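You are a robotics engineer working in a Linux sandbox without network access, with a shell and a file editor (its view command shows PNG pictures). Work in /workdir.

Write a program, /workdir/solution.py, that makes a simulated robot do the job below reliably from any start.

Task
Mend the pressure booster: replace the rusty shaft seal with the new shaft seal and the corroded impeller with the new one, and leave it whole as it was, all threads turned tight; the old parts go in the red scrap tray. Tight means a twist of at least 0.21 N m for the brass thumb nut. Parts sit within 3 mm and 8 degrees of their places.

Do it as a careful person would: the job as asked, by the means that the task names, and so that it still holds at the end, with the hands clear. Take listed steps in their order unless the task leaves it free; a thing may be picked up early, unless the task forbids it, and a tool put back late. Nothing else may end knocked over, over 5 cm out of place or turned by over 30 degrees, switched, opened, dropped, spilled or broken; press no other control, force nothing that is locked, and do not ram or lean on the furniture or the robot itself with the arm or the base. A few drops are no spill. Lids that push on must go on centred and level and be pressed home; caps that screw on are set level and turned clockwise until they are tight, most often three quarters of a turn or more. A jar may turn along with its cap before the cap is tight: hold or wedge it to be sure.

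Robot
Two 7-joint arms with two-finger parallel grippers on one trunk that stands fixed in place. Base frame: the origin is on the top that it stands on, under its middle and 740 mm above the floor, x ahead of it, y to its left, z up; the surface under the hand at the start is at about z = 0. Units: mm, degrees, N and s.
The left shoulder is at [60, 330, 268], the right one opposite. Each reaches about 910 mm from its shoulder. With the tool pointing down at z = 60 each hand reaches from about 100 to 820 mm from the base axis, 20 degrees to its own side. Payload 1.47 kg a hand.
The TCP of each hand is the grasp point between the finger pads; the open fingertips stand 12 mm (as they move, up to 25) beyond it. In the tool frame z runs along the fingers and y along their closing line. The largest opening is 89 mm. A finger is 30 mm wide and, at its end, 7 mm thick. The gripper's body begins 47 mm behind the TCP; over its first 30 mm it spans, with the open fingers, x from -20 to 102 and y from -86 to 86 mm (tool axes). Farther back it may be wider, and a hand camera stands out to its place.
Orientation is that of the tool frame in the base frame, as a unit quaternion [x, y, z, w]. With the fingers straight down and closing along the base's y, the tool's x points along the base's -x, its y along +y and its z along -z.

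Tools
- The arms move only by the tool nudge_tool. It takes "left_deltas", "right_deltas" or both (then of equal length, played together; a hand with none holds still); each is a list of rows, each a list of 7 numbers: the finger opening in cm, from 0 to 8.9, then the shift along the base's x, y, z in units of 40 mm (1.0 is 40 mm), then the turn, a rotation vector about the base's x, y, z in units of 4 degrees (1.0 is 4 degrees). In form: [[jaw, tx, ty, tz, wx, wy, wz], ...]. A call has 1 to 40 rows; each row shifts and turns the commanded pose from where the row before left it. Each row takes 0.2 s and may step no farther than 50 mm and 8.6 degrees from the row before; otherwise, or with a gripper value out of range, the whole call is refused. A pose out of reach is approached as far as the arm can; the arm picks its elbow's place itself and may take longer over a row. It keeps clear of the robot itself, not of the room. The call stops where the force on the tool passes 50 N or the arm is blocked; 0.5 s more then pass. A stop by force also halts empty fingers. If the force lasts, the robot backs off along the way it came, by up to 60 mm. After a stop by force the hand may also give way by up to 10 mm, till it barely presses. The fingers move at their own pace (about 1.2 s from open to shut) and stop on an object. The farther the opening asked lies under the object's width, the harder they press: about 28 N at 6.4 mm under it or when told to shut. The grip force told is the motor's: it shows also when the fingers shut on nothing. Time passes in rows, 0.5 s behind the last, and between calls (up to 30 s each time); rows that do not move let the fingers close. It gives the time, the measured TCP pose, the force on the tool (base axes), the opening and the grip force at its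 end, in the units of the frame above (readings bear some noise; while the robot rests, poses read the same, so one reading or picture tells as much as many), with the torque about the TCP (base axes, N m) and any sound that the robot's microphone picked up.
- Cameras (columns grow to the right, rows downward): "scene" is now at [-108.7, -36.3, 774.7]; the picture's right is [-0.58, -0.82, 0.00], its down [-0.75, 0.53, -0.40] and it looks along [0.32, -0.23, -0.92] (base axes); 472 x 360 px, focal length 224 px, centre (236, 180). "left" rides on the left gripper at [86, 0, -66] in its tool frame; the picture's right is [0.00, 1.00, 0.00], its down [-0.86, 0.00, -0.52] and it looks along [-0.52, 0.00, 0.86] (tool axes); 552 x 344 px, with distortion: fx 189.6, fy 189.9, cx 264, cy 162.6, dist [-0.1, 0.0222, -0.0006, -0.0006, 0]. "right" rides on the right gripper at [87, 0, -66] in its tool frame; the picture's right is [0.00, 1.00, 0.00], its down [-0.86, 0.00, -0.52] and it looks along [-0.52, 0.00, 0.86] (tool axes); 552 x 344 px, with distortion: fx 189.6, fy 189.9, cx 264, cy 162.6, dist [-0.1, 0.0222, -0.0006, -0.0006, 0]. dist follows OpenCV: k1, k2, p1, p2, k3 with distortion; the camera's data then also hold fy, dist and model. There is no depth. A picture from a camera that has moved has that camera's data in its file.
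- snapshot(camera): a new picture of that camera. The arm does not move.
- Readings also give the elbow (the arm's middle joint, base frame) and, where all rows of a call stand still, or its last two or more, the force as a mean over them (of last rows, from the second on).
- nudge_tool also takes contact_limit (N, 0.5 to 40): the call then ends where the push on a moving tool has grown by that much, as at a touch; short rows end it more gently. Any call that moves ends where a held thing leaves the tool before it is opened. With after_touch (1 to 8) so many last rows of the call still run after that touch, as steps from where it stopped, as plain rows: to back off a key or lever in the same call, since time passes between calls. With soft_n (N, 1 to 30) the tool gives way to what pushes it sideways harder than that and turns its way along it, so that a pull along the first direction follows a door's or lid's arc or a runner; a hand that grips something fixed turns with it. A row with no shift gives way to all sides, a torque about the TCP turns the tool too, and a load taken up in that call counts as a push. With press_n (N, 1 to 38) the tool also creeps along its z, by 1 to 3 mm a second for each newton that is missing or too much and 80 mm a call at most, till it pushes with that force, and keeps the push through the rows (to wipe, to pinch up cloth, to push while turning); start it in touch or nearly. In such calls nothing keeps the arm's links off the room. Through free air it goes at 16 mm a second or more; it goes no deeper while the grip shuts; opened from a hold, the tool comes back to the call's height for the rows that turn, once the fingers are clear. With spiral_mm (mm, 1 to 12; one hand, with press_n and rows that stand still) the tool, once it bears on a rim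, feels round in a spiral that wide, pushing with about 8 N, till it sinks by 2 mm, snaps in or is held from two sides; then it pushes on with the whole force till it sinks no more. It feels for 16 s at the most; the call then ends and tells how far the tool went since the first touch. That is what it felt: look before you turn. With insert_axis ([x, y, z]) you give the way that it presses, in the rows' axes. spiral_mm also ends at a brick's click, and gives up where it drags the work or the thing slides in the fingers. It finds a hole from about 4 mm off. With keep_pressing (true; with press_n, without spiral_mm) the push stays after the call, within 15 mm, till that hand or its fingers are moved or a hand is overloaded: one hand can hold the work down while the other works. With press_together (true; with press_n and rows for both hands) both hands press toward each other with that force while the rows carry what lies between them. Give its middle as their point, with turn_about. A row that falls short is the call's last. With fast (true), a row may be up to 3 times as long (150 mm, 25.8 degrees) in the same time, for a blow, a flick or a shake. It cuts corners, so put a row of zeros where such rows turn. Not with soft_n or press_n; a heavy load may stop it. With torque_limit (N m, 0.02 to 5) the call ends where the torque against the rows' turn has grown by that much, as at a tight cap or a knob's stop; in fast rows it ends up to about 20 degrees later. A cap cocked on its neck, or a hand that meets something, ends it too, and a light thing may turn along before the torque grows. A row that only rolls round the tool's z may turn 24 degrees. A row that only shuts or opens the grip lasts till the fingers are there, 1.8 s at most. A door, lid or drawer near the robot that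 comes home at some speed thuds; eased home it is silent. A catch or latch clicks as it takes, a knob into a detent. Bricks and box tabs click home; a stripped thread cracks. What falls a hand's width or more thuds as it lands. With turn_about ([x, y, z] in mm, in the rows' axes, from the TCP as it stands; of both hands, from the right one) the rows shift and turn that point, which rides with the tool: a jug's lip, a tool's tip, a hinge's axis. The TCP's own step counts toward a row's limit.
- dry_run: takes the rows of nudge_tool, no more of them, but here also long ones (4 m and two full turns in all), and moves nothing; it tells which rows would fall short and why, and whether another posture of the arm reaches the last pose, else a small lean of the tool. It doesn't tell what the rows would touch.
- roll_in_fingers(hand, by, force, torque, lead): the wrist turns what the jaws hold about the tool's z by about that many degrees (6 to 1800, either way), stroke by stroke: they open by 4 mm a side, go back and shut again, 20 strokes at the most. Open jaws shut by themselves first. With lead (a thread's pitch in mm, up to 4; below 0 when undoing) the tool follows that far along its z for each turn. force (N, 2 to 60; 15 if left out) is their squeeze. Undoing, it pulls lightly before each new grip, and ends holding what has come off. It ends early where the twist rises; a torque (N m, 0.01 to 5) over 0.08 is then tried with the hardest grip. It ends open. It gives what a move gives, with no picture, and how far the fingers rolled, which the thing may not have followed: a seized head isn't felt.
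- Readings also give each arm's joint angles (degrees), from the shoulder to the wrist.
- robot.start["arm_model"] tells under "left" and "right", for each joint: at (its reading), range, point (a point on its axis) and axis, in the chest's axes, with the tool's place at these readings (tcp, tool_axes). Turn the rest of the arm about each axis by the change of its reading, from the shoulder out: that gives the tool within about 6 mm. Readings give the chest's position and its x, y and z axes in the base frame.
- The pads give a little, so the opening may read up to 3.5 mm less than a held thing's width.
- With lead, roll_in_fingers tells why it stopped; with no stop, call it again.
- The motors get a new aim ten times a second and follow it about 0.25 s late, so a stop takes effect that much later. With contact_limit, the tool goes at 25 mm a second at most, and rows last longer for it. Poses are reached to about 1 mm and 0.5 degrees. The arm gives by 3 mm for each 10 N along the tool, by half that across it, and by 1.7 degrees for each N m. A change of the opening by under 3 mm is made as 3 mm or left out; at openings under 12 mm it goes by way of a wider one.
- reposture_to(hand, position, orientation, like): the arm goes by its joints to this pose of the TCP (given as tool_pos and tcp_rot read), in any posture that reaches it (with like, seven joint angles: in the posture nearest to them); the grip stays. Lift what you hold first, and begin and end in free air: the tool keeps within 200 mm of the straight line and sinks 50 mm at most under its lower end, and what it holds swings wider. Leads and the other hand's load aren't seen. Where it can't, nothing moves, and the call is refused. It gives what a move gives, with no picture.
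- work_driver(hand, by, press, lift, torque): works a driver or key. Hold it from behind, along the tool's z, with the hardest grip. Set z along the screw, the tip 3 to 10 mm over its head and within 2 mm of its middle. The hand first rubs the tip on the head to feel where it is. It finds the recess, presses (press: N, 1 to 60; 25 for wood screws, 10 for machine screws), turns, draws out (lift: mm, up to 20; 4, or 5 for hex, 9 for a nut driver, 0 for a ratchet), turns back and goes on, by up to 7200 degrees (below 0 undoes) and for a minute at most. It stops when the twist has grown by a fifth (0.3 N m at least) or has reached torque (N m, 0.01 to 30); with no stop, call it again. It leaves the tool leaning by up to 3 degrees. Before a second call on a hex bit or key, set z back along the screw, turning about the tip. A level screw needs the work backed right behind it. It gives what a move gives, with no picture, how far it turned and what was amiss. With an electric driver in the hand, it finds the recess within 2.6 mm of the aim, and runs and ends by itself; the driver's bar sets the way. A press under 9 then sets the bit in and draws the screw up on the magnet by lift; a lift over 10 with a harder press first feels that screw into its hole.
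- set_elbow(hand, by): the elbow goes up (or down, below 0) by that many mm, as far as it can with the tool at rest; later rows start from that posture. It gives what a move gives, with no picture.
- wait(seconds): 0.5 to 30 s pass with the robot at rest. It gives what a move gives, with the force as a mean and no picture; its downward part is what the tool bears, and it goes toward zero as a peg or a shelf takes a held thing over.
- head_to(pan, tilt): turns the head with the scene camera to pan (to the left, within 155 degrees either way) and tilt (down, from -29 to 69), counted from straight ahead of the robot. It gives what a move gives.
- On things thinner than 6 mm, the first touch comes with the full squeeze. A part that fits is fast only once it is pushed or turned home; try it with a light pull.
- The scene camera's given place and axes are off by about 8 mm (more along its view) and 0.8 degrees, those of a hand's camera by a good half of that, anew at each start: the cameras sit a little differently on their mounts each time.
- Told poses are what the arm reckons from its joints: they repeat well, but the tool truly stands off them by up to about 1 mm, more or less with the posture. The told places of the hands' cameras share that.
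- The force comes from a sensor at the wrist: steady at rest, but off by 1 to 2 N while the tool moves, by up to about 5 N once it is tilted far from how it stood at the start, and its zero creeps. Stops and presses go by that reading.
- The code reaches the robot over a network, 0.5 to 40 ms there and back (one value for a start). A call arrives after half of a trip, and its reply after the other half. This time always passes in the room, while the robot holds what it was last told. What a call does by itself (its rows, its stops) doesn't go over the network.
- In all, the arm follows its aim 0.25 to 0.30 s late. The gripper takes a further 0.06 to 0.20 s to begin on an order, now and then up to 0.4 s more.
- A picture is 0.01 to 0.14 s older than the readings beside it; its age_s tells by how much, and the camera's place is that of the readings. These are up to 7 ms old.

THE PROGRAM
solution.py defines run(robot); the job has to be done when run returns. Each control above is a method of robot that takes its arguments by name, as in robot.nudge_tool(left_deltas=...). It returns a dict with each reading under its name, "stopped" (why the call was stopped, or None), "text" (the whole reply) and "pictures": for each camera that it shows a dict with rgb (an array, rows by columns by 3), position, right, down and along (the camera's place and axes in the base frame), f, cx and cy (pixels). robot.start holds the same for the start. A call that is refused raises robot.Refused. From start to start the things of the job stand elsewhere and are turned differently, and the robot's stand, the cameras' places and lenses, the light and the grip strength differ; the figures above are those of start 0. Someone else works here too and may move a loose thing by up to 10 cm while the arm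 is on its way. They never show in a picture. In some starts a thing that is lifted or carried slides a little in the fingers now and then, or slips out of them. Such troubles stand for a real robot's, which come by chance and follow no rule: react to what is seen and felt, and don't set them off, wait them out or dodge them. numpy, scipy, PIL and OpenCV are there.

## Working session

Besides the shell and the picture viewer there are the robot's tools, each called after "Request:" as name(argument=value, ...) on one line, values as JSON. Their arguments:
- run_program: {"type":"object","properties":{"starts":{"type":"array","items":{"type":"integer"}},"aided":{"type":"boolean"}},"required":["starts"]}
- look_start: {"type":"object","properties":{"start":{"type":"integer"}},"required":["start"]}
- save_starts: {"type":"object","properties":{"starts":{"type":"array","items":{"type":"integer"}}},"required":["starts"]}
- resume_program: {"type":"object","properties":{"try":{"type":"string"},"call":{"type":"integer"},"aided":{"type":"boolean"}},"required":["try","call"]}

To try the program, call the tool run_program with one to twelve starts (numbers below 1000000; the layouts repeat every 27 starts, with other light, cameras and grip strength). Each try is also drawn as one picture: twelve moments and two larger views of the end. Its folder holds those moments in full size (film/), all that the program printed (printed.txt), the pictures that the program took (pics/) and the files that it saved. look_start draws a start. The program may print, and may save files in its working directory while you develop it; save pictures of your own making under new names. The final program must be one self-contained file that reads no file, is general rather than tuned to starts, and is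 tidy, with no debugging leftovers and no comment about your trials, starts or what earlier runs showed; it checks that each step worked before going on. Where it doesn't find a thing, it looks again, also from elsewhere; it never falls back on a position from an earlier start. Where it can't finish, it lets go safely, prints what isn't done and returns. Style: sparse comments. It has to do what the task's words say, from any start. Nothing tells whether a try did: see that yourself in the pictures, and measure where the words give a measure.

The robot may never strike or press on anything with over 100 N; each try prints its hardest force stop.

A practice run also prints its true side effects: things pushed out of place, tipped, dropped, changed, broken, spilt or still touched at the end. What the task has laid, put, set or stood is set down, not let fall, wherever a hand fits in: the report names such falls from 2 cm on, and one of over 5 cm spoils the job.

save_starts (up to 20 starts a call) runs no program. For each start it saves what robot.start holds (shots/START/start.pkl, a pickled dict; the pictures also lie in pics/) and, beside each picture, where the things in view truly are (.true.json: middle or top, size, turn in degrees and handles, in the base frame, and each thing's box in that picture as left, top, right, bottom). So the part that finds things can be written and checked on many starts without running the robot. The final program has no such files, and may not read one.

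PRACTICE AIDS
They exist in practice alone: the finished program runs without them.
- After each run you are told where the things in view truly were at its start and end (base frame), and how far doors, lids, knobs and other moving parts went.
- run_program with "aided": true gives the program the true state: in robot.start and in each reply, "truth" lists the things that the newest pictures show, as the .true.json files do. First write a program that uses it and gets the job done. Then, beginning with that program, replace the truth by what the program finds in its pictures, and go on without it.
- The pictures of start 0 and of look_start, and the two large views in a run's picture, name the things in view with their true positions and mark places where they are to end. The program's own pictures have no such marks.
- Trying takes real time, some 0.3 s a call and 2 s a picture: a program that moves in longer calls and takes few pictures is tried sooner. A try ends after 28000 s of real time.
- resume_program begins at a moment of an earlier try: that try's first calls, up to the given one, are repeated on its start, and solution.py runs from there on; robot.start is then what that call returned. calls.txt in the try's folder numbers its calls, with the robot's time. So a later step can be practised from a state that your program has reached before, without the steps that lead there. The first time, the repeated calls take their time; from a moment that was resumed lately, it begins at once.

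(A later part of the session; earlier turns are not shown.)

```bash
cd /workdir; cat src/a_head.py src/b_arm.py src/c_room.py
```

```text
"""Mends the pressure booster: strips it, scraps the old impeller and seal, fits the new ones and closes it again."""
import re
from collections import namedtuple
from contextlib import suppress
from itertools import chain, product

import cv2
import numpy as np
from scipy import ndimage
from scipy.optimize import least_squares
from scipy.spatial import cKDTree
from scipy.spatial.transform import Rotation

UP = np.array([0.0, 0.0, 1.0])


class Failed(Exception):
    """A step did not work."""


class Lost(Failed):
    """A part is not where it should be."""

    def __init__(self, message, part):
        super().__init__(message)
        part.lost = True


def wrap(angle, period=360):
    return (angle + period / 2) % period - period / 2


def direction(angle):
    a = np.radians(angle)
    return np.stack([np.cos(a), np.sin(a)], -1)


def bearing(v):
    return np.degrees(np.arctan2(v[..., 1], v[..., 0]))


def length(v):
    return np.linalg.norm(v, axis=-1)


def turned(xy, angle):
    c, s = np.moveaxis(direction(angle), -1, 0)
    return np.stack([c * xy[..., 0] - s * xy[..., 1], s * xy[..., 0] + c * xy[..., 1]], -1)


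def at_height(xy, z):
    return np.concatenate([xy[..., :2], np.broadcast_to(z, xy.shape[:-1])[..., None]], -1)


def grid(*axes):
    return np.stack(np.meshgrid(*axes, indexing='ij'), -1).astype(float)


def placed(points, pose):
    """`points` of a thing that stands at each pose (x, y, z, turn)."""
    pose = np.expand_dims(pose, tuple(range(-points.ndim, -1)))
    return at_height(turned(points, pose[..., 3]) + pose[..., :2], points[..., 2] + pose[..., 2])


# ---- The arms: kinematics and room needed ----

SIDE = {'left': 1, 'right': -1}
JOINTS = np.array([[0, 0, 268], [0, 0, 268], [0, 0, 561], [52.5, 0, 561], [-25, 0, 903.5], [-25, 0, 903.5],
                   [-101, 0, 1000.5]])
TCP = np.array([-101, 0, 1150.3])
JOINT_RANGE = np.array([[-170, -110, -170, 25, -170, -90, -168], [170, 110, 170, 177, 170, 170, 168]])
PINCH = 19.0  # parts are held this far beyond the TCP, near the ends of the pads


def foot(hand):
    return np.array([60.0, 330.0 * SIDE[hand]])


def attitude(heading, lean=0):
    """Fingers down, the camera toward `heading`, the wrist leaning toward the camera by `lean`."""
    return Rotation.from_euler('ZY', np.stack(np.broadcast_arrays(heading + 180, 180 - lean), -1), degrees=True)


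def link_frames(hand, q):
    rot, shift, frames = np.eye(3)[None], at_height(foot(hand), 0)[None], []
    for i, point in enumerate(JOINTS):
        axis = np.array([0, 1, 0] if i % 2 else [0, 0, -SIDE[hand]])
        step = Rotation.from_rotvec(np.outer(q[:, i], axis), degrees=True).as_matrix()
        shift, rot = shift + rot @ point - rot @ step @ point, rot @ step
        frames.append((rot, shift, rot @ axis))
    return frames, rot @ TCP + shift, rot * [-1, -1, 1]


def postures(hand, pinch, rot, start=None):
    """Joint angles that bring the pinch point to each pose, and whether they do.

    The elbow stands upright, or where it drifts on the straight way from the posture `start`."""
    tcp = np.atleast_2d(pinch - rot.apply([0, 0, PINCH]))
    axes = rot.as_matrix().reshape(-1, 3, 3)
    outward = bearing(tcp[:, :2] - 200 * axes[:, :2, 2] - foot(hand))
    q = np.tile([0.0, -5, 0, 115, 0, 70, 0], (len(tcp), 1))
    q[:, 0], q[:, 6] = -SIDE[hand] * outward, SIDE[hand] * wrap(bearing(axes[:, :, 0]) - outward)
    free, shares = [0, 1, 3, 4, 5, 6], np.ones(10)
    if start is not None:
        q[:], free, shares = start, np.arange(7), 1 / np.r_[20:0:-1, 1, 1, 1]
    for share in shares:
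        frames, tip, tool = link_frames(hand, q)
        error = np.c_[(tcp - tip) / 1000, Rotation.from_matrix(axes @ tool.transpose(0, 2, 1)).as_rotvec()]
        rates = np.stack([np.c_[np.cross(a, tip - r @ p - s) / 1000, a] for (r, s, a), p in zip(frames, JOINTS)], 1)
        rates, aim = rates[:, free], error * np.repeat([1, share], 3)
        step = np.linalg.solve(rates @ rates.transpose(0, 2, 1) + 1e-5 * np.eye(len(free)), rates @ aim[..., None])
        q[:, free] += np.degrees(step[..., 0]).clip(-25, 25)
    return q, (length(error) < 1e-3) & (q > JOINT_RANGE[0]).all(1) & (q < JOINT_RANGE[1]).all(1)


LINK_BALLS = {  # x, y toward the other arm, z, radius, with all joints at zero
    1: [[0, 72, 268, 50], [0, 72, 330, 48], [0, 60, 375, 48], [0, 0, 400, 48]],
    2: [[0, 0, 455, 46], [5, 5, 500, 48], [10, 55, 520, 48], [52, 62, 561, 50], [52, 0, 561, 48]],
    3: [[52, -62, 561, 48], [10, -60, 605, 46], [-25, -40, 640, 46], [-25, 0, 680, 44], [-25, 0, 740, 42]],
    4: [[-25, 0, 800, 46], [-25, 0, 850, 58], [-25, 0, 903, 58]],
    5: [[-101, 0, 880, 46], [-101, 0, 930, 45], [-101, 0, 980, 42]]}


def hand_balls(opening):
    y = opening / 2
    half = np.array([[9, y + 4, 18, 6], [-9, y + 4, 18, 6], [8, y + 5, 5, 8], [-8, y + 5, 5, 8], [0, y + 6, -14, 16],
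                     [0, y + 18, -38, 17], [0, y + 28, -64, 16], [0, 30, -68, 23], [0, 18, -100, 33]])
    return np.vstack([half, half * [1, -1, 1, 1],
                      [[0, 0, -68, 24], [0, 0, -135, 42], [-32, 0, -92, 22], [55, 0, -88, 12], [86, 0, -66, 19]]])


def balls(hand, q, opening):
    """Centres, for each posture, and radii of balls that cover an arm."""
    frames, tcp, tool = link_frames(hand, q)
    groups = [(*frames[i][:2], np.array(b) * [1, -SIDE[hand], 1, 1]) for i, b in LINK_BALLS.items()]
    groups.append((tool, tcp, hand_balls(opening)))
    centres = [b[:, :3] @ rot.transpose(0, 2, 1) + shift[:, None] for rot, shift, b in groups]
    return np.concatenate(centres, 1), np.concatenate([b[:, 3] for *_, b in groups])


TRAVEL_Z = 350.0
LEAFLET_SLOPE = np.array([np.sin(np.radians(30)), 0, np.cos(np.radians(30))])
STUDS = 62 * direction(np.array([0, 117, -117]))  # the pump's x runs from its axis away from its side outlet
WORK_ZONE = np.array([[-700, -675], [455, 675]])
SET_DOWN_ZONE = np.array([[-140, -600], [390, 600]])


class Pose(namedtuple('Pose', 'point heading lean')):
    """Where the hand's pinch point is and how the hand stands."""

    def raised(self, by):
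        return self._replace(point=self.point + by * UP)

    def backed_to(self, z):
        rise = z - self.point[..., 2]
        aside = (rise * np.tan(np.radians(np.clip(self.lean, -25, 25))))[..., None] * direction(self.heading)
        return self._replace(point=self.point + at_height(aside, rise))


def reaching(tip, heading, lean):
    """The pose over tip's x and y in which the fingers' lowest corner is at tip's z."""
    drop = 5.5 * np.cos(np.radians(lean)) + 15 * np.abs(np.sin(np.radians(lean)))
    return Pose(tip + np.multiply.outer(drop, UP), heading, lean)


def span(low, high):
    return np.linspace(low, high, int((high - low) / 8) + 2)


def drum(centre, radius, low, high):
    rim = direction(span(0, 7 * radius) * 360 / (7 * radius))
    return np.vstack([at_height(centre + radius * rim, z) for z in span(low, high)]
                     + [at_height(centre + r * rim, high) for r in span(0, radius)])


def sphere(centre, radius):
    z = np.linspace(-1, 1, int(radius ** 2 / 15))
    return centre + radius * at_height(np.sqrt(1 - z * z)[:, None] * direction(137.5 * np.arange(len(z))), z)


def block(low, high):
    return grid(*map(span, low, high)).reshape(-1, 3)


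class Room:
    """What the working arm has to keep clear of, as clouds of points."""

    def __init__(self, hand, pump, other_arm):
        self.hand, self.pump = hand, pump
        mast = drum((0, 0), 36, 100, 700)
        mast[:, 0] += 6 - 0.264 * mast[:, 2]
        self.tall = [mast, drum((-170, 0), 120, 700, 850)]
        self.tall += [sphere(centre, radius + 22) for centre, radius in zip(other_arm[0][0], other_arm[1])]
        self.fixed = self.tall + [drum((0, 0), 48, 0, 50), block((-105, -26, 90), (81, 26, 112))]
        for x, y in map(foot, SIDE):
            self.fixed += [drum((x, y), 66, 0, 10), drum((x, y), 56, 0, 320),
                           block((x - 100, y - 25, 10), (x - 50, y + 25, 60))]
        flange = drum((0, 0), 75, 104, 112)
        body = [block((-80, -80, 10), (80, 80, 10)), drum((0, 0), 60, 10, 95), flange[length(flange[:, :2]) > 60]]
        self.fixed.append(placed(np.vstack(body + [drum(stud, 3, 112, 180) for stud in STUDS]), pump))

    def inside(self, zone, points):
        local = turned(points[..., :2] - self.pump[:2], -self.pump[3])
        return np.minimum(local - zone[0], zone[1] - local).min(-1)

    def gaps(self, q, reached, opening, others=()):
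        """The least room round the arm in each posture; below zero where it is not reached."""
        centres, radii = balls(self.hand, q, opening)
        tree = cKDTree(np.vstack([*self.fixed, *others]), balanced_tree=False, compact_nodes=False)
        things = tree.query(centres, distance_upper_bound=90)[0]
        things[:, :len(LINK_BALLS[1])] = np.inf  # the shoulder sits on the arm's own foot
        bench = np.where(radii > 17, centres[..., 2], np.inf)  # only the fingers may come near it
        room = (np.min([self.inside(WORK_ZONE, centres), things, bench], 0) - radii).min(1)
        return np.where(reached, room, -1)

    def clearance(self, poses, opening, others, lift=0):
        """The least room on the way down to each of these poses."""
        clear = poses.raised(lift)
        way = [poses] + [clear.backed_to(np.minimum(clear.point[..., 2] + rise, TRAVEL_Z))
                         for rise in (12, 30, 55, 85, 130, 200, 400)]
        heading, lean = np.tile(poses.heading, len(way)), np.tile(poses.lean, len(way))
        q, reached = postures(self.hand, np.vstack([p.point for p in way]), attitude(heading, lean))
        return self.gaps(q, reached, opening, others).reshape(len(way), -1).min(0)

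    def turning_room(self, pose, headings, leans, opening, others=()):
        """The room that is left once the hand has turned on the spot from a pose to each of these attitudes."""
        start = postures(self.hand, pose.point, attitude(pose.heading, pose.lean))[0]
        return self.gaps(*postures(self.hand, pose.point, attitude(headings, leans), start), opening, others)

    def swing_is_free(self, start, end, load):
        """Whether the straight way between two postures keeps well clear of all, or as clear as its ends do."""
        way, tall = np.linspace(start, end, 40), cKDTree(np.vstack(self.tall))
        centres, radii = balls(self.hand, way, 89)
        things = tall.query(centres, distance_upper_bound=200)[0]
        room = (np.minimum(things, self.inside(WORK_ZONE, centres) + 25) - radii)[:, len(LINK_BALLS[1]):]
        if load:  # it also stays over the bench
            middle = link_frames(self.hand, way)[1] - (PINCH + load.kind.tips) * UP
            room = np.c_[room, tall.query(middle)[0] - load.kind.radius, self.inside(SET_DOWN_ZONE, middle) + 20]
        return (room > np.minimum(room[[0, -1]].min(0) - 8, 50)).all()

    def awkwardness(self, poses, opening, others, lift=0):
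        room = self.clearance(poses, opening, others, lift)
        wrist = np.abs(wrap(poses.heading - bearing(poses.point[:, :2] - foot(self.hand))))
        cost = np.maximum(0, 25 - room) ** 2 / 10 + np.abs(poses.lean) + np.maximum(wrist / 30, wrist - 130)
        return np.where(room > 2, cost, np.inf)
```

```bash
cd /workdir; cat src/f_driver.py
```

```text
# ---- Moving one arm ----

class Arm:
    def __init__(self, robot, hand):
        self.robot, self.hand, self.reply = robot, hand, robot.start
        self.opening = float(self['finger_gap'])
        self.mount = np.zeros(6)
        self.room = self.held = None

    def __getitem__(self, reading):
        return np.array(self.reply[f'{self.hand}_{reading}'], float)

    @property
    def pose(self):
        x, _, z = Rotation.from_quat(self['tcp_rot']).as_matrix().T
        return Pose(self['tool_pos'] + PINCH * z, bearing(x), -np.degrees(np.arcsin(x[2])))

    @property
    def travel_z(self):
        return self.held.kind.carried_at if self.held else TRAVEL_Z

    @property
    def is_gripping(self):
        return self['finger_gap'] > max(self.opening + 1.7, 10)

    def rows(self, way, step, turn):
        """Rows along a list of poses and finger openings, each with the index of the one it leads to."""
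        tcp, rot, opening, rows = self['tool_pos'], Rotation.from_quat(self['tcp_rot']), self.opening, []
        for index, stop in enumerate(way):
            if not isinstance(stop, Pose):
                opening = stop
                rows.append((index, [opening / 10, 0, 0, 0, 0, 0, 0]))
                continue
            next_rot = attitude(stop.heading, stop.lean)
            next_tcp = stop.point - next_rot.apply(PINCH * UP)
            shift, spin = next_tcp - tcp, (next_rot * rot.inv()).as_rotvec(degrees=True)
            n = int(max(length(shift) / step, length(spin) / turn)) + 1
            rows += [(index, [opening / 10, *(shift / n / 40).tolist(), *(spin / n / 4).tolist()])] * n
            tcp, rot = next_tcp, next_rot
        return rows

    def move(self, *way, step=30, turn=8, **limits):
        """Goes through poses and finger openings; tells whether one of the given limits ended it."""
        while way:
            indices, rows = zip(*self.rows(way, step, turn))
            self.reply = self.robot.nudge_tool(**{self.hand + '_deltas': list(rows[:40])}, **limits)
            self.check_hold()
            stopped, done = self.reply['stopped'], min(40, len(rows))
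            self.opening = 10 * rows[done - 1][0]
            if stopped and 'left the tool' in stopped:  # nothing is held: the fingers came off what they touched
                done = int(re.search(r'\d+', stopped).group()) - 1
            elif stopped and limits.keys() - {'fast'}:
                return True
            elif stopped:
                raise Failed(f'the arm {stopped}')
            way = way[indices[done]:] if done < len(rows) else ()
        return False

    def check_hold(self):
        part = self.held
        if part and not self.is_gripping:
            self.held, part.pose = None, np.r_[self.pose.point[:2], 0, 0]
            raise Lost(f'the {part.name} slipped out of the fingers', part)

    def can_go(self, *way):
        rows = [row for _, row in self.rows(way, 60, 25)]
        return 'would fall short' not in self.robot.dry_run(**{self.hand + '_deltas': rows})['text']

    def settle(self, pose, **how):
        self.move(pose, **how)
        if length(self.pose.point - pose.point) > 0.7:
            self.move(pose)

    def touch(self, pose, force=3):
        return self.move(pose, step=1.5, contact_limit=force)

    def press(self, force, **how):
        self.move(*[self.opening] * 3, press_n=force, insert_axis=[0, 0, -1], **how)

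    def rise(self, lift=0):
        clear = self.pose.raised(lift)
        if clear.point[2] < self.travel_z - 10:
            self.move(clear, clear.backed_to(self.travel_z))
        elif lift:
            self.move(clear)

    def swing_to(self, pose):
        rot = attitude(pose.heading, pose.lean)
        try:
            self.reply = self.robot.reposture_to(
                hand=self.hand, position=(pose.point - rot.apply(PINCH * UP)).tolist(),
                orientation=rot.as_quat().tolist(), like=postures(self.hand, pose.point, rot)[0][0].tolist())
        except self.robot.Refused:
            return False
        self.check_hold()
        if self.reply['stopped']:
            raise Failed(f"the arm {self.reply['stopped']}")
        return True

    def travel(self, pose):
        """Swings to a pose, with the hand drawn in if something is in the way."""
        end = postures(self.hand, pose.point, attitude(pose.heading, pose.lean))[0][0]
        if self.room and not self.room.swing_is_free(self['joint angles'], end, self.held):
            for outward in -SIDE[self.hand] * np.array([self['joint angles'][0], end[0]]):
                self.swing_to(Pose(at_height(foot(self.hand) + 195 * direction(outward), TRAVEL_Z), outward, 0))
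        return self.swing_to(pose)

    def hover(self, pose, lift=0):
        """Goes high over a pose; tells whether the way down to it is open."""
        self.rise()
        return self.travel(pose.raised(lift).backed_to(self.travel_z)) and self.can_go(pose.raised(lift), pose)

    def park(self):
        self.rise()
        self.travel(Pose(at_height(foot(self.hand) + [330, 0], 480), -90 * SIDE[self.hand], 0))

    def look(self):
        return View(self.robot.snapshot(camera=self.hand)['pictures'][self.hand], self.mount)
```

```bash
cd /workdir; cat src/h_job.py
```

```text
# ---- The job ----

TIPPING = np.array([18, -2, -22, -42, -62])  # the hand's leans while it tips a part over
TIGHT = 0.21  # N m


def arc(middle, start, end):
    """Poses from one turn to another about a stud, along its thread."""
    turns = np.linspace(start, end, int(abs(end - start) / (15 if middle.lean else 23)) + 2)[1:]
    return [Pose(middle.point + PITCH * turn / 360 * UP, middle.heading + turn, middle.lean) for turn in turns]


class Job:
    def __init__(self, robot):
        self.bench = Bench(robot)

    @property
    def arm(self):
        return self.bench.arm

    def costs(self, part, pose, turns, leans):
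        holds = grid(turns, leans)
        grasps = part.grasp(pose, *holds.reshape(-1, 2).T)
        others = self.bench.obstacles(part, pose)
        return self.arm.room.awkwardness(grasps, part.opening, others, lift_from(pose)).reshape(holds.shape[:2])

    def approach(self, part, goals, period, leans, limit=np.inf):
        """Hovers over the part in a hold that also suits one of the goals, where it may be turned by `period`."""
        grips = part.grips
        if period:
            there = [self.costs(part, goal, grips + by, leans) for goal in goals for by in range(0, 360, period)]
        else:
            there = [self.costs(part, goal, TURNS[::2], leans).min(0) for goal in goals]
        here = self.costs(part, part.pose, grips, leans) + part.lying * np.abs(wrap(grips, 90))[:, None]
        cost = np.where(here < limit, here + np.min(there, 0), np.inf)
        for _ in range(6):
            if np.isinf(cost.min()):
                break
            i, j = np.unravel_index(cost.argmin(), cost.shape)
            part.hold = grips[i], leans[j]
            if self.arm.hover(part.grasp(part.pose, *part.hold), lift_from(part.pose)):
                return True
            cost[np.abs(wrap(grips - grips[i])) <= 10, j] = np.inf
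        return False

    def pick(self, part, goals, period=0, leans=LEANS, limit=np.inf):
        """Takes the part up; tells whether there is a hold that suits the goals."""
        arm, bench = self.arm, self.bench
        for _ in range(5):
            arm.rise()
            arm.move(part.opening)
            if not goals or not self.approach(part, goals, period, leans, limit):
                return False
            planned, lift = part.grasp(part.pose, *part.hold), lift_from(part.pose)
            arm.move(planned.raised(lift).backed_to(planned.point[2] + max(55, lift)))
            if not (part.is_at(bench.pump) or part.lying or bench.see(part, [arm.look()], part.pose, 130)):
                raise Lost(f'the {part.name} is not where it was', part)
            turn = min(part.grips, key=lambda grip: abs(wrap(part.pose[3] + grip - planned.heading)))
            grasp = part.grasp(part.pose, turn, planned.lean)
            if length(grasp.point - planned.point) > 8 or abs(wrap(grasp.heading - planned.heading)) > 12:
                continue
            part.hold = turn, planned.lean
            arm.settle(grasp.backed_to(part.pose[2] + part.kind.height + 15))
            if arm.move(grasp, step=4, contact_limit=5) and arm.pose.point[2] > grasp.point[2] + 3:
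                raise Lost(f'the fingers met something at the {part.name}', part)
            self.grip(part)
            arm.move(arm.pose.raised(lift or 8), step=4)
            arm.rise()
            return True
        raise Lost(f'the {part.name} is not where it was', part)

    def grip(self, part):
        arm, width = self.arm, part.kind.width
        if part.lying:  # the fingers square it up
            part.hold = 90 * round(part.hold[0] / 90), part.hold[1]
            width = part.kind.height if part.hold[0] % 180 else width
        arm.move(width - 4.5, width - 4.5)
        if not arm.is_gripping or arm['finger_gap'] > part.kind.width + 5:
            raise Lost(f'the fingers did not get the {part.name}', part)
        arm.held = part

    def release(self, part, pose):
        self.arm.held, part.pose = None, pose
        self.arm.move(part.opening)

    def fetch(self, part, goals, period=0, leans=LEANS):
        """Like pick, by way of a free spot where no easy hold suits both places."""
        if not self.pick(part, goals, period, leans, limit=42):
            self.put_aside(part)
            if not self.pick(part, goals, period, leans):
                raise Failed(f'there is no room for the hand with the {part.name}')

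    def take_up(self, part):
        """Takes the part in a hold that suits the free spots, and gives these."""
        places = self.bench.free_spots(part)
        if not self.pick(part, places):
            raise Failed(f'there is no room for the hand at the {part.name}')
        return places

    def put_aside(self, part):
        self.set_down(part, self.take_up(part))

    def carry(self, part, goals, period=0):
        """Hovers over the handiest goal; gives the part's pose and the hand's pose there."""
        turn, lean = part.hold
        turns = np.arange(0, 360, period or 10)
        cost = np.array([self.costs(part, goal, turn + turns, [lean])[:, 0] + 2 * i for i, goal in enumerate(goals)])
        for _ in range(10):
            if not np.isfinite(cost).any():
                break
            i, j = np.unravel_index(cost.argmin(), cost.shape)
            pose = goals[i] + [0, 0, 0, turns[j]]
            if self.arm.hover(part.grasp(pose, turn, lean), lift_from(pose)):
                return pose, part.grasp(pose, turn, lean)
            cost[i] += np.where(np.abs(wrap(turns - turns[j])) <= 10, np.inf, 15)
        raise Failed(f'there is no room to put the {part.name}')

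    def in_hand(self, part, view):
        """The pose that the held part should have and the one that it has."""
        hand, shape = self.arm.pose, part.shapes[-1]
        nominal = np.r_[hand.point - part.grasp(np.zeros(4), *part.hold).point, hand.heading - part.hold[0]]
        turns = np.arange(-12, 13) if part.kind is CASINGS else [0]
        poses = nominal + grid([0], [0], np.arange(-16, 4, 0.5), turns).reshape(-1, 4)
        pose = poses[likeness([view], shape._replace(spots=shape.spots[:1]), poses).argmax()]
        return nominal, pose + snap_to_edges(view, lambda c: placed(shape.edges, pose + c), [0.5, 0.5, 3, 3])

    def slide(self, part):
        """How far the held part has sunk and turned in the fingers."""
        if part.lying:
            return 0, 0
        nominal, pose = self.in_hand(part, self.arm.look())
        return nominal[2] - pose[2], (pose[3] - nominal[3]) * (part.kind is CASINGS)

    def holds_inverted(self, part):
        view = self.arm.look()
        return part.kind.is_inverted(view, self.in_hand(part, view)[1])

    def set_down(self, part, places, period=0):
        arm = self.arm
        pose, grasp = self.carry(part, places, period)
        sunk, lift = max(0, self.slide(part)[0]), lift_from(pose)
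        arm.move(grasp.raised(lift).backed_to(grasp.point[2] + sunk + 45))
        met = arm.move(grasp.raised(sunk + max(lift, 8)), grasp.raised(sunk + 8), step=5, contact_limit=5)
        if not (met or arm.touch(grasp.raised(-5))) or arm.pose.point[2] > grasp.point[2] + sunk + 12:
            self.bench.bare[length(self.bench.cells - pose[:3]) < 20] = False
            raise Failed(f'the {part.name} did not come down on its place')
        self.release(part, pose)
        arm.rise(lift)

    def tipping_place(self, part):
        """A free spot for the held part, turned the way along which the hand has room to lean right over."""
        arm, others, choices = self.arm, self.bench.loose(part), []
        for spot in self.bench.free_spots(part, 150, 35):
            headings = bearing(spot[:2] - foot(arm.hand)) + np.arange(-135, 136, 15)
            turns, leans = grid(headings, TIPPING).reshape(-1, 2).T
            gaps = arm.room.turning_room(reaching(spot[:3], turns, TIPPING[0]).raised(8), turns, leans, 40, others)
            choices += zip(gaps.reshape(len(headings), -1).min(1), spot + np.outer(headings, [0, 0, 0, 1]))
        choices.sort(key=lambda choice: length((choice[1] - part.pose)[:2]) / 100 - min(choice[0], 16))
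        for gap, place in choices:
            grasp = reaching(place[:3], place[3], TIPPING[0])
            over = grasp.raised(8)._replace(lean=TIPPING[-1])
            if (gap > 7 and all(arm.room.clearance(pose, 40, others) > 7 for pose in (grasp, part.grasp(place, *part.hold)))
                    and arm.hover(grasp) and arm.can_go(grasp.raised(20), over.raised(20), over)):
                return place
        raise Failed(f'there is no room to stand the {part.name} up')

    def tip_over(self, part):
        """Rolls an inverted part onto its side, or a lying one onto its end."""
        arm, heading, height = self.arm, part.pose[3], 13 if part.lying else part.kind.height - 10
        grasp = reaching(at_height(part.pose[:2] + 3 * direction(heading), max(0, height - 10)), heading, TIPPING[0])
        arm.settle(grasp.raised(30))
        arm.touch(grasp)
        part.hold = 0, TIPPING[0]
        self.grip(part)
        middle = attitude(heading, TIPPING[0]).inv().apply(at_height(part.pose, height) - arm.pose.point)
        over = Pose(at_height(part.pose, 8) - attitude(heading, TIPPING[-1]).apply(middle), heading, TIPPING[-1])
        arm.move(arm.pose.raised(20), over.raised(25), turn=4)
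        arm.touch(over)
        self.release(part, part.pose)
        part.lying = not part.lying
        arm.move(over.raised(45), grasp.raised(40))

    def fetch_upright(self, part, goal, period, leans):
        """Like fetch; a part that has fallen over is first stood up."""
        for _ in range(4):
            if part.lying:
                self.take_up(part)
            else:
                self.fetch(part, [goal], period, leans)
                if not (part.strayed and part.kind.is_inverted and self.holds_inverted(part)):
                    return
            self.set_down(part, [self.tipping_place(part)], 360)
            if self.arm.hover(reaching(part.pose[:3], part.pose[3], TIPPING[0])):
                for _ in range(1 if part.lying else 2):
                    self.tip_over(part)
        raise Lost(f'the {part.name} does not stand the right way up', part)

    def insert(self, part, grasp, depth, force):
        """Lowers the held part over its shaft or studs, whose tips are `depth` over where it is to rest."""
        arm = self.arm
        for harder in (1, 1.25, 1.5):
            arm.move(grasp.raised(depth + 30))
            sunk, twisted = self.slide(part)
            aim = grasp._replace(heading=grasp.heading - twisted)
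            arm.settle(aim.raised(depth + max(sunk, 0) + 8), step=10)
            arm.touch(aim._replace(point=at_height(arm.pose.point, aim.point[2] + min(sunk, 0) - 6)))
            if arm.pose.point[2] > aim.point[2] + 2:
                arm.move(0)
                arm.press(harder * force, spiral_mm=4)
            if arm.pose.point[2] < aim.point[2] + max(sunk, 0) + 4:
                return
            arm.move(aim.raised(depth + 8), step=5)
        raise Failed(f'the {part.name} did not go on')

    def press_home(self, part, force=0, lean=0):
        """Feels with the fingertips whether the part's top is as low as it belongs, and presses it down if not."""
        arm, top = self.arm, part.pose[:3] + part.kind.height * UP
        over = reaching(top - at_height(5 * np.sign(lean) * direction(arm.pose.heading), 0), arm.pose.heading, lean)
        arm.move(arm.pose.raised(top[2] + 22 - arm.pose.point[2]))
        arm.move(over.raised(14), 14)
        arm.touch(over.raised(-4))
        if force and arm.pose.point[2] > over.point[2] + 1.3:
            arm.move(*[arm.opening] * 12, press_n=force)
        proud = arm.pose.point[2] - over.point[2]
        arm.rise(20)
        if abs(proud) > 2.8:
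            raise Lost(f'the top of the {part.name} is {proud:.0f} mm off its height', part)

    def scrap(self, part):
        bench = self.bench
        if part.on_pump or not bench.in_tray(part.pose):
            self.fetch(part, bench.tray_spots(part))
            self.carry(part, bench.tray_spots(part))
            bench.find_tray()
            self.set_down(part, bench.tray_spots(part))
            bench.find_tray()
            if not bench.in_tray(part.pose):
                raise Lost(f'the {part.name} is not in the scrap tray', part)

    def fit(self, part, seat, tip, force):
        period = part.shapes[-1].period
        self.fetch_upright(part, seat, period, (0, 10))
        pose, grasp = self.carry(part, [seat], period)
        self.insert(part, grasp, tip - seat[2], force)
        self.release(part, pose)
        self.press_home(part, 1.4 * force)

    def strokes(self, nut, stud):
        """Ways to turn a nut, the best first: the hand's pose in mid stroke and the stroke's angle."""
        headings = bearing(stud[:2] - foot(self.arm.hand)) + np.arange(-135, 136, 5)
        pipe = drum(self.bench.pump[:2], 8, 170, CASING_SEAT + CASINGS.height)
        ways = []
        for lean in LEANS[:4]:
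            room = self.arm.room.clearance(nut.grasp(stud, headings, np.full(len(headings), lean)), 36, [pipe], 25)
            for free in ndimage.find_objects(ndimage.label(room > 7)[0]):
                ways.append((nut.grasp(stud, headings[free].mean(), lean), np.ptp(headings[free])))
        ways = sorted((way for way in ways if way[1] >= 45), key=lambda way: 3 * way[0].lean - way[1])
        if not ways:
            raise Failed('there is no room to turn a nut')
        return ways

    def reach_stud(self, ways):
        """Hovers over a stud and gives the widest stroke there that the arm can make."""
        arm = self.arm

        def farthest(middle, turn):
            turns = np.arange(turn, 0, -5 * np.sign(turn))
            for short in turns[arm.room.turning_room(middle, middle.heading + turns, middle.lean, 36) > 6]:
                if arm.can_go(middle.raised(30), middle, *arc(middle, 0, short + 5 * np.sign(turn))):
                    return short
            return 0
        for middle, angle in ways:
            if arm.hover(middle, 30):
                ends = farthest(middle, -angle / 2), farthest(middle, angle / 2)
                if np.ptp(ends) >= 45:
                    return middle._replace(heading=middle.heading + np.mean(ends)), np.ptp(ends)
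        raise Failed('there is no room to turn a nut')

    def swivel(self, middle, to, *then):
        self.arm.move(*arc(middle, wrap(self.arm.pose.heading - middle.heading), to), *then, turn=24, fast=True)

    def stroke(self, middle, angle):
        """Turns back, grips, turns by `angle` along the thread and lets go."""
        self.swivel(middle, -angle / 2, 18, *arc(middle, -angle / 2, angle / 2), 18, 36)

    def feel_nut(self, middle, angle):
        """How far off its supposed place a nut is: each grip draws the hand onto its middle."""
        across, off = [], []
        for turn in np.array([1, -1]) * min(45, angle / 2):
            self.swivel(middle, turn, 0, 0)
            across.append(direction(self.arm.pose.heading + 90))
            off.append(across[-1] @ (self.arm.pose.point - middle.point)[:2])
            self.arm.move(36)
        return np.linalg.lstsq(np.vstack([across, 0.3 * np.eye(2)]), off + [0, 0], rcond=None)[0]

    def unscrew(self, nut, stud):
        arm = self.arm
        arm.move(36)
        middle, angle = self.reach_stud(self.strokes(nut, stud))
        arm.settle(middle.raised(30))
        arm.move(middle, step=8)
        off = self.feel_nut(middle, angle)
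        self.bench.correct(stud, off)
        middle, done = middle._replace(point=middle.point + at_height(off, 0)), 0
        for needed in 360 * THREAD / PITCH + np.array([90, 450, 1200, 2400]):
            while done < needed:
                here = middle.raised(min(THREAD, PITCH * (done + angle / 2) / 360))
                self.stroke(here, angle)
                done += angle
            self.swivel(here, 0)
            self.grip(nut)
            if not arm.touch(arm.pose.raised(14), 9):
                nut.hold = here.heading, here.lean
                arm.rise(16)
                return self.set_down(nut, self.bench.free_spots(nut))
            self.release(nut, stud)
        raise Failed('a nut does not come off')

    def take_off(self, part):
        studs = [stud for stud in self.bench.studs if part.kind is NUTS and part.is_at(stud)]
        if studs:
            self.unscrew(part, *studs)
        elif part.on_pump or self.bench.in_tray(part.pose):
            self.put_aside(part)

    def tighten(self, middle, angle):
        """A slow stroke with the hardest grip; tells whether the nut held against enough twist."""
        arm, twist = self.arm, 0
        self.swivel(middle, angle / 2, 0, 0)
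        if arm.move(*arc(middle, angle / 2, -angle / 2), turn=4, torque_limit=0.12):
            for _ in range(20):
                if twist > 1.45 * TIGHT or wrap(arm.pose.heading - middle.heading) < -angle / 2:
                    break
                arm.move(Pose(arm.pose.point, arm.pose.heading - 2.5, middle.lean), 0, 0)
                twist = max(twist, arm['torque'][2])
        arm.move(36)
        return twist > 1.2 * TIGHT

    def screw_on(self, nut, stud):
        arm, ways = self.arm, self.strokes(nut, stud)[:1]
        self.take_off(nut)
        self.fetch_upright(nut, stud, 0, [ways[0][0].lean])
        middle, angle = self.reach_stud(ways)
        self.insert(nut, middle.raised(THREAD), STUD_TOP - NUT_SEAT - THREAD, 5)
        self.release(nut, stud)
        arm.move(36)
        left = 360 * THREAD / PITCH
        while left > 65:
            by = min(angle, left - 45)
            self.stroke(middle.raised(PITCH * (left - by / 2) / 360), -by)
            left -= by
        if not any(self.tighten(middle, angle) for _ in range(int(1500 / angle))):
            raise Failed('a nut does not get tight')
        self.swivel(middle, 0)
        self.press_home(nut, lean=middle.lean)

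    def let_go(self):
        """Sets down whatever is held and lifts the hand clear."""
        arm = self.arm
        if arm.held:
            arm.rise(60 * (arm.pose.point[2] < 230))
            self.set_down(arm.held, self.bench.free_spots(arm.held))
        else:
            arm.move(np.clip(arm['finger_gap'] + 8 * arm.is_gripping, 36, 89))
            arm.rise(20 * (arm.pose.point[2] < 230))

    def recover(self):
        self.let_go()
        for part in self.bench.parts:
            if part.lost:
                self.bench.seek(part)

    def attempt(self, name, step, *arguments):
        troubles = []
        while len(troubles) < 12 and not any(troubles.count(t) > 3 for t in troubles if 'slipped' not in t):
            try:
                if troubles and self.arm:
                    self.recover()
                step(*arguments)
                return True
            except Failed as failure:
                print(f'While {name}: {failure}.')
                troubles.append(str(failure))
        return False

    def give_up(self):
        for action in (self.let_go, self.lower_here, self.arm.park):
            with suppress(Failed):
                action()

    def lower_here(self):
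        arm = self.arm
        if arm.held:
            arm.move(arm.pose.raised(-TRAVEL_Z), step=5, contact_limit=3)
            self.release(arm.held, arm.held.pose)

    def steps(self):
        bench = self.bench
        yield 'looking round', bench.survey
        for nut in bench.nuts:
            yield 'taking the nuts off', self.take_off, nut
        yield 'taking the casing off', self.take_off, bench.casing
        yield 'scrapping the corroded impeller', self.scrap, bench.old_impeller
        yield 'scrapping the rusty seal', self.scrap, bench.old_seal
        yield 'fitting the new seal', self.fit, bench.new_seal, bench.seat(SEAL_SEAT), SHAFT_TOP, 25
        yield 'fitting the new impeller', self.fit, bench.new_impeller, bench.seat(IMPELLER_SEAT), SHAFT_TOP, 10
        yield 'putting the casing back', self.fit, bench.casing, bench.seat(CASING_SEAT), STUD_TOP, 8
        for nut, stud in zip(bench.nuts, bench.studs):
            yield 'screwing the nuts on', self.screw_on, nut, stud
        yield 'clearing the hand away', self.arm.park


def run(robot):
    job = Job(robot)
    for name, *step in job.steps():
        if not job.attempt(name, *step):
            if job.arm:
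                job.give_up()
            print(f'Not done: {name} and all that follows it.')
            return
    print('The pressure booster is mended.')
```

```bash
cd /workdir; cat src/g_bench.py
```

```text
# ---- What is where ----

# width: across the grip; tips: height of the fingertips over the underside; grips: the hand's headings on it
Kind = namedtuple('Kind', 'radius height width tips grips carried_at is_inverted', defaults=[None])
TURNS, QUARTERS = np.arange(0, 360, 10), np.arange(0, 360, 90)
LEANS = (0, 10, 18, 25, 32, 40, -10, -20, -30, -40, -50)
NUTS = Kind(14, 15, 26, 2, TURNS, 240, nut_is_inverted)
SEALS = Kind(14, 22, 27, 5, TURNS, 230, seal_is_inverted)
IMPELLERS = Kind(36, 20, 20, 10, QUARTERS, 235)
CASINGS = Kind(75, 80, 38, 57, np.arange(18, 360, 36), 282)
LOOKOUTS = ([(170, -130, 0), (230, -130, -170), (310, 100, 0), (300, 400, 20), (200, 540, 20), (30, 560, 100)],
            [(120, -250, -90), (330, -100, -60), (130, 0, -10), (-20, 130, -150), (260, 280, -30), (-130, 420, 170)])


class Part:
    def __init__(self, name, kind, shapes, lying_shape, least, pose=None):
        self.name, self.kind, self.shapes, self.lying_shape, self.pose = name, kind, shapes, lying_shape, pose
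        self.lost = self.strayed = self.lying = False
        self.least = least  # the likeness from which it counts as seen
        self.opening = kind.width + 13
        self.hold = None  # the hand's heading relative to the part, and its lean

    @property
    def on_pump(self):
        return self.pose[2] >= CASING_SEAT

    @property
    def grips(self):
        return TURNS[np.abs(wrap(TURNS, 90)) < 25] if self.lying else self.kind.grips

    def is_at(self, pose):
        return length((self.pose - pose)[:2]) < 4 and self.on_pump

    def grasp(self, pose, turn, lean):
        return reaching(pose[:3] + self.kind.tips * UP, pose[3] + turn, lean)


def lift_from(pose):
    """How far a part has to go straight up from a pose to be free."""
    return STUD_TOP + 15 - pose[2] if pose[2] >= CASING_SEAT else 30 * (pose[2] == TRAY_FLOOR)


def within(places, pose, half_size):
    return (np.abs(turned(places[..., :2] - pose[:2], -pose[3])) < half_size).all(-1)


def best(found, least):
    score, pose = max(found, key=lambda f: f[0], default=(0, None))
    return pose if score > least else None


class Bench:
    def __init__(self, robot):
        self.robot, self.arm, self.parts = robot, None, []

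    def head_views(self):
        yield View(self.robot.start['pictures']['scene'])
        for pan in (0, 90, -90):
            self.robot.head_to(pan=pan, tilt=69)
            yield View(self.robot.snapshot(camera='scene')['pictures']['scene'])

    def look_from(self, places):
        arm, views = self.arm, []
        arm.rise()
        for x, y, heading in places:
            pose = Pose(np.array([x, y, TRAVEL_Z]), heading, 0)
            if arm.room.clearance(pose, 40, [])[0] > 10 and arm.travel(pose):
                views.append(arm.look())
        return views

    def look_closely(self, part, place):
        """Views of a place from three sides, from as low as there is room however the part lies."""
        arm, others, views = self.arm, self.obstacles(part, place), []
        headings = bearing(place[:2] - foot(arm.hand)) + np.arange(-130, 140, 20)
        heading, lean, height = grid(headings, LEANS, 2 * part.kind.radius + np.array([32, 80, 140])).reshape(-1, 3).T
        poses = reaching(place[:3], heading, lean).backed_to(place[2] + height)
        cost = np.where(arm.room.clearance(poses, 40, others) > 8, height / 2 + np.abs(lean), np.inf)
        for _ in range(8):
            i = cost.argmin()
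            pose = Pose(poses.point[i], heading[i], lean[i])
            if len(views) < 3 and np.isfinite(cost[i]) and arm.hover(pose):
                arm.move(pose)
                views.append(arm.look())
            cost += np.maximum(0, 110 - np.abs(wrap(heading - pose.heading)))
            cost[i] = np.inf
        return views

    def look_round(self):
        for lookouts in LOOKOUTS:
            yield self.look_from(np.array(lookouts) * [1, SIDE[self.arm.hand], SIDE[self.arm.hand]])

    def find_pump(self):
        pump = next((p for p in map(sight_pump, self.head_views()) if p is not None), None)
        if pump is None:
            raise Failed('the pump was not found')
        if not self.arm:
            self.arm, self.idle = (Arm(self.robot, h) for h in sorted(SIDE, key=lambda h: length(foot(h) - pump[:2])))
        arm, views = self.arm, []
        self.idle.park()
        arm.move(40)
        for turns in ((-135, -45, 45, 135), (100, 0, -100)):
            for turn in turns:
                heading = bearing(pump[:2] - foot(arm.hand)) + turn
                aside, z = (0, TRAVEL_Z) if abs(turn) > 90 else (-20, 265)
                if arm.swing_to(Pose(at_height(pump[:2] + aside * direction(heading), z), heading, 0)):
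                    views.append(arm.look())
            fit = calibrate(views, pump)
            if fit:
                arm.mount, self.pump = fit
                arm.room = Room(arm.hand, self.pump, balls(self.idle.hand, self.idle['joint angles'][None], 89))
                return views
        raise Failed("the pump's nuts were not made out")

    def survey(self):
        views = self.find_pump()
        self.studs = [np.r_[stud, 0] for stud in placed(at_height(STUDS, NUT_SEAT), self.pump)]
        self.nuts = [Part('nut', NUTS, NUT, LYING_NUT, 1.55, stud) for stud in self.studs]
        self.casing = Part('casing', CASINGS, CASING, None, 1.45, self.seat(CASING_SEAT))
        self.old_impeller = Part('corroded impeller', IMPELLERS, CORRODED_IMPELLER, None, 1.1, self.seat(IMPELLER_SEAT))
        self.old_seal = Part('rusty seal', SEALS, RUSTY_SEAL, LYING_RUSTY_SEAL, 1.3, self.seat(SEAL_SEAT))
        self.new_impeller = Part('new impeller', IMPELLERS, IMPELLER, None, 1.1)
        self.new_seal = Part('new seal', SEALS, SEAL, LYING_SEAL, 1.5)
        self.parts = [*self.nuts, self.casing, self.old_impeller, self.old_seal, self.new_impeller, self.new_seal]
        for more in self.look_round():
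            views += more
            if self.see_tray(views) and all(self.see(part, views, self.pump, 500) for part in self.parts[-2:]):
                break
        else:
            raise Failed('the scrap tray and the new parts were not all found')
        self.find_leaflet(views)
        self.map_clutter(views)

    def find_leaflet(self, views):
        leaflet = best(search(views, LEAFLET, self.pump, 500, 8), 1.1)
        if leaflet is None:
            leaflet = best(search(list(self.head_views()), LEAFLET, self.pump, 500, 8), 1.0)
        if leaflet is not None:
            sheet = on_leaflet(block((-64, -86, 0), (265, 338, 0)))
            for clouds in (self.arm.room.fixed, self.arm.room.tall):
                clouds.append(placed(np.vstack([sheet, block((-32, -86, 0), (165, 338, 0))]), leaflet))

    def map_clutter(self, views):
        self.cells = self.pump[:3] + grid(np.arange(-500, 500, 5), np.arange(-650, 650, 5), [3])[:, :, 0]
        share, seen = bareness(views, self.cells)
        self.bare = share >= 0.5
        blobs = ndimage.label((share < 0.3) & (seen > 1))[0]
        known = blobs[self.distance(self.arm.room.fixed + self.loose()) < 15]
        clutter = self.cells[(blobs > 0) & ~np.isin(blobs, known)]
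        self.arm.room.fixed += [at_height(clutter, z) for z in (15, 42)]

    def seat(self, z):
        """A pose on the pump's axis; the flats of the shaft stand across the side outlet."""
        return self.pump + [0, 0, z, 90 * (z == IMPELLER_SEAT)]

    def correct(self, stud, off):
        """Shifts a stud to where it was felt, and the pump by this stud's share."""
        stud[:2] += off
        for pose in [part.pose for part in self.parts if part.is_at(self.pump)] + [self.pump]:
            pose[:2] += off / len(STUDS)

    def in_tray(self, pose):
        return within(pose, self.tray, TRAY_SIZE)

    def loose(self, but=None):
        drums = [drum(p.pose[:2], p.kind.radius, p.pose[2], p.pose[2] + p.kind.height)
                 for p in self.parts if p is not but and not p.on_pump]
        return drums + [placed(oblong(*TRAY_SIZE, 28, 24)[:, 0], self.tray)]

    def obstacles(self, part, place):
        """The other loose things, and what is on the pump unless the place is one of the pump's own."""
        clouds = self.loose(part)
        if min(length((place - own)[:2]) for own in [self.pump, *self.studs]) > 5:
            clouds.append(drum(self.pump[:2], 5, SEAL_SEAT, SHAFT_TOP))
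            for other in (p for p in self.parts if p is not part and p.on_pump):
                top = other.pose[2] + other.kind.height
                sizes = [(12, top), (50, top - 36)] if other.kind is CASINGS else [(other.kind.radius - 3, top - 4)]
                clouds += [drum(other.pose[:2], radius, other.pose[2], z) for radius, z in sizes]
        return clouds

    def distance(self, clouds):
        points = np.vstack(clouds)
        tree = cKDTree(np.unique(points[points[:, 2] < 400, :2].round(), axis=0))
        return np.minimum(tree.query(self.cells[..., :2], distance_upper_bound=200)[0], 200)

    def free_spots(self, part, most=6, apart=70):
        """Places on the bare bench for a part, the handiest first; the best one for the casing is kept free."""
        xy, others, room = self.cells[..., :2], self.loose(part), self.arm.room
        if part is not self.casing and self.casing.on_pump and self.old_impeller.on_pump:
            others += [drum(spot[:2], CASINGS.radius, 0, CASINGS.height) for spot in self.free_spots(self.casing, 1)]
        gap = np.minimum(5 * ndimage.distance_transform_edt(self.bare), self.distance(room.fixed + others))
        gap, reach, margin = gap - part.kind.radius, length(xy - foot(room.hand)), room.inside(SET_DOWN_ZONE, xy)
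        merit = np.minimum(gap, 50) + np.minimum(margin, 110) / 3 - length(xy - self.pump[:2]) / 10
        merit[(gap < 12) | (reach < 215) | (reach > 620) | (margin < part.kind.radius / 1.5)] = -np.inf
        found, turns = [], TURNS[::3]
        while len(found) < most and np.isfinite(merit.max()):
            spot = np.r_[xy.reshape(-1, 2)[merit.argmax()], 0, 0]
            handy = (room.clearance(part.grasp(spot, turns, 0 * turns), part.opening, others) > 14).sum() > 2
            if handy:
                found.append(spot)
            merit[length(xy - spot[:2]) < (apart if handy else 20)] = -np.inf
        return found

    def tray_spots(self, part):
        x, y = (32, 8) if part.kind is IMPELLERS else (48, 23)
        places = [np.r_[p, 0] for p in placed(grid([-x, x], [0, -y, y], [TRAY_FLOOR]).reshape(-1, 3), self.tray)]
        others = [p for p in self.parts if p is not part and self.in_tray(p.pose)]
        return [s for s in places if all(length((s - p.pose)[:2]) > p.kind.radius + 30 for p in others)]

    def see_tray(self, views):
        pose = best(search(views, TRAY, self.pump, 600, 12), 1.4)
        if pose is not None:
            self.tray = pose
        return pose is not None

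    def find_tray(self):
        if not any(map(self.see_tray, chain([[self.arm.look()]], self.look_round()))):
            raise Failed('the scrap tray was not found')

    def vacant(self, part, places):
        """Whether no other part is known to be there."""
        others = [p for p in self.parts if p is not part and p.pose is not None and not p.is_at(self.pump)]
        return np.all([length((places - p.pose)[..., :3]) > min(p.kind.radius + 8, 50) for p in others], 0)

    def sightings(self, part, views, centre, reach, tries=4):
        step = 2.5 if reach < 200 or part.kind.radius < 20 else 5
        found = search(views, part.shapes, centre, reach, step, min(len(views), 2), tries)
        return [(score, pose) for score, pose in found if self.vacant(part, pose)]

    def see(self, part, views, centre, reach):
        """Updates the part's pose from these views; tells whether it was there."""
        found = self.sightings(part, views, centre, reach)
        pose = best([(score + 0.4 * (length((pose - centre)[:2]) < 4), pose) for score, pose in found], part.least)
        if pose is not None:
            part.pose = refined(views[0], part.shapes[-1], pose) if len(views) == 1 else pose
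        return pose is not None

    def resting_places(self, part):
        """Where a lost part may lie: the middle and the reach of each level."""
        levels = [(self.pump, 600), (self.seat(SEAL_SEAT - 2), 72), (self.casing.pose + [0, 0, 52, 0], 52)]
        if part.kind is NUTS:
            return levels + [(stud + [0, 0, THREAD, 0], 3) for stud in self.studs]
        return levels + [(self.seat(z), 3) for z in range(SEAL_SEAT + 2, STUD_TOP + 2, 4)]

    def examine(self, part, place):
        """Looks closely whether and how the part lies near a place."""
        views, places = self.look_closely(part, place), []
        if len(views) < 2:
            return False
        for centre, reach in self.resting_places(part):
            near = around(np.r_[place[:2], centre[2], 0], 16, 2)
            places.append(near[(length((near - centre)[:, :2]) < 1.45 * reach) & (abs(centre[2] - place[2]) < 15)])
        places = np.vstack(places)
        places[:, 2] = np.max([places[:, 2], TRAY_FLOOR * self.in_tray(places), 10 * within(places, self.pump, 80)], 0)
        places = places[self.vacant(part, places)]
        fits = [match(views, shape, places) for shape in (part.shapes[-1], part.lying_shape) if shape]
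        pose = best(fits, min(part.least, 1.3))
        if pose is not None:
            part.pose, part.lying, part.lost, part.strayed = pose, pose is not fits[0][1], False, True
        return not part.lost

    def seek(self, part):
        """Looks for a part all round the place where it was last, then over the whole bench."""
        headings = bearing(part.pose[:2] - foot(self.arm.hand)) + np.array([-120, -40, 40, 120])
        views = self.look_from(at_height(part.pose[:2] - 20 * direction(headings), headings))
        ruled_out = np.vstack(self.arm.room.fixed)
        ruled_out = ruled_out[(ruled_out[:, 2] < 55) & ~within(ruled_out, self.pump, 90)] * [1, 1, 0]
        for more in chain([[]], self.look_round()):
            views += more
            found = [f for level in self.resting_places(part) if views for f in self.sightings(part, views, *level, 12)]
            for _ in range(3):
                place = best([f for f in found if length(ruled_out - f[1][:3]).min() > 9], 0.7)
                if place is None:
                    break
                if self.examine(part, place):
                    return
                ruled_out = np.vstack([ruled_out, place[:3]])
        raise Failed(f'the {part.name} was not found')
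```

```bash
cd /workdir; for r in runs/031*; do echo "== $r"; cut -c1-150 $r/printed.txt | uniq -c | head -12; done; cat lg at
```

```text
== runs/031_start116
      1 While screwing the nuts on: the nut slipped out of the fingers.
      4 While screwing the nuts on: there is no room for the hand at the nut.
      1 Not done: screwing the nuts on and all that follows it.
== runs/031_start135
      1 The pressure booster is mended.
== runs/031_start136
      1 While taking the casing off: the casing slipped out of the fingers.
      1 The pressure booster is mended.
== runs/031_start138
      1 While taking the nuts off: a nut does not come off.
      1 While taking the nuts off: the nut slipped out of the fingers.
      2 While taking the nuts off: a nut does not come off.
      1 While scrapping the rusty seal: the rusty seal slipped out of the fingers.
      3 While screwing the nuts on: the nut slipped out of the fingers.
      1 While screwing the nuts on: a nut does not get tight.
      1 While screwing the nuts on: the arm stopped (left hand): the arm was blocked (arm near the robot's body); the commanded pose is now the measured one.
      1 While screwing the nuts on: the arm stopped in row 2 (left hand): the arm was blocked (arm near the robot's body); the commanded pose is now the measu
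      1 While screwing the nuts on: a nut does not get tight.
      1 While screwing the nuts on: a nut does not come off.
      1 While screwing the nuts on: the arm stopped in row 4 (left hand): the arm was blocked (arm near the robot's body); the commanded pose is now the measu
      2 While screwing the nuts on: a nut does not come off.
== runs/031_start140
      1 While fitting the new impeller: the new impeller slipped out of the fingers.
      4 While fitting the new impeller: the fingers met something at the new impeller.
      1 Not done: fitting the new impeller and all that follows it.
== runs/031_start142
     12 While scrapping the rusty seal: the rusty seal slipped out of the fingers.
      1 Not done: scrapping the rusty seal and all that follows it.
== runs/031_start144
      1 While scrapping the rusty seal: the rusty seal slipped out of the fingers.
      1 While screwing the nuts on: a nut does not get tight.
      1 While screwing the nuts on: the fingers did not get the nut.
      3 While screwing the nuts on: a nut does not get tight.
      1 Not done: screwing the nuts on and all that follows it.
== runs/031_start149
      1 The pressure booster is mended.
== runs/031_start155
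      1 While fitting the new impeller: the fingers did not get the new impeller.
      1 While screwing the nuts on: the nut slipped out of the fingers.
      4 While screwing the nuts on: there is no room for the hand at the nut.
      1 Not done: screwing the nuts on and all that follows it.
== runs/031_start160
      1 While taking the casing off: the casing slipped out of the fingers.
      1 The pressure booster is mended.
== runs/031_start71
      1 While taking the nuts off: the nut slipped out of the fingers.
      1 While taking the nuts off: the fingers met something at the nut.
      4 While screwing the nuts on: a nut does not get tight.
      1 Not done: screwing the nuts on and all that follows it.
== runs/031_start73
      1 While taking the nuts off: a nut does not come off.
      1 While taking the casing off: the casing slipped out of the fingers.
      4 While screwing the nuts on: a nut does not get tight.
      1 Not done: screwing the nuts on and all that follows it.
#!/bin/sh
# lg run from to  : condensed log between call numbers
awk -v a=$2 -v b=$3 '/^[0-9]+ /{n=$1} n>=a&&n<=b' /workdir/runs/$1/log.txt | sed -E 's/; the commanded pose is now the measured one//; s/, / /g; s/stopped in row ([0-9]+) \((left|right) hand\):/STOP\1/; s/the force on the tool changed by as much as was asked/touch/; s/np.int64//g; s/ q7 -?[0-9]+//; s/brass thumb //; s/^([0-9]+) [a-z_.]*\.([a-z_]+\.[a-z_]+)\.move/\1 \2/; s/\.move//; s/^ +/ /' | cut -c1-${4:-200}
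#!/bin/sh
# at run k before after [width]: log round the k-th PRINT
n=$(awk -v k=$2 '/^[0-9]+ /{n=$1} /^PRINT/{if(++c==k){print n; exit}}' /workdir/runs/$1/log.txt)
/workdir/lg $1 $((n-$3)) $((n+$4)) ${5:-170}
```

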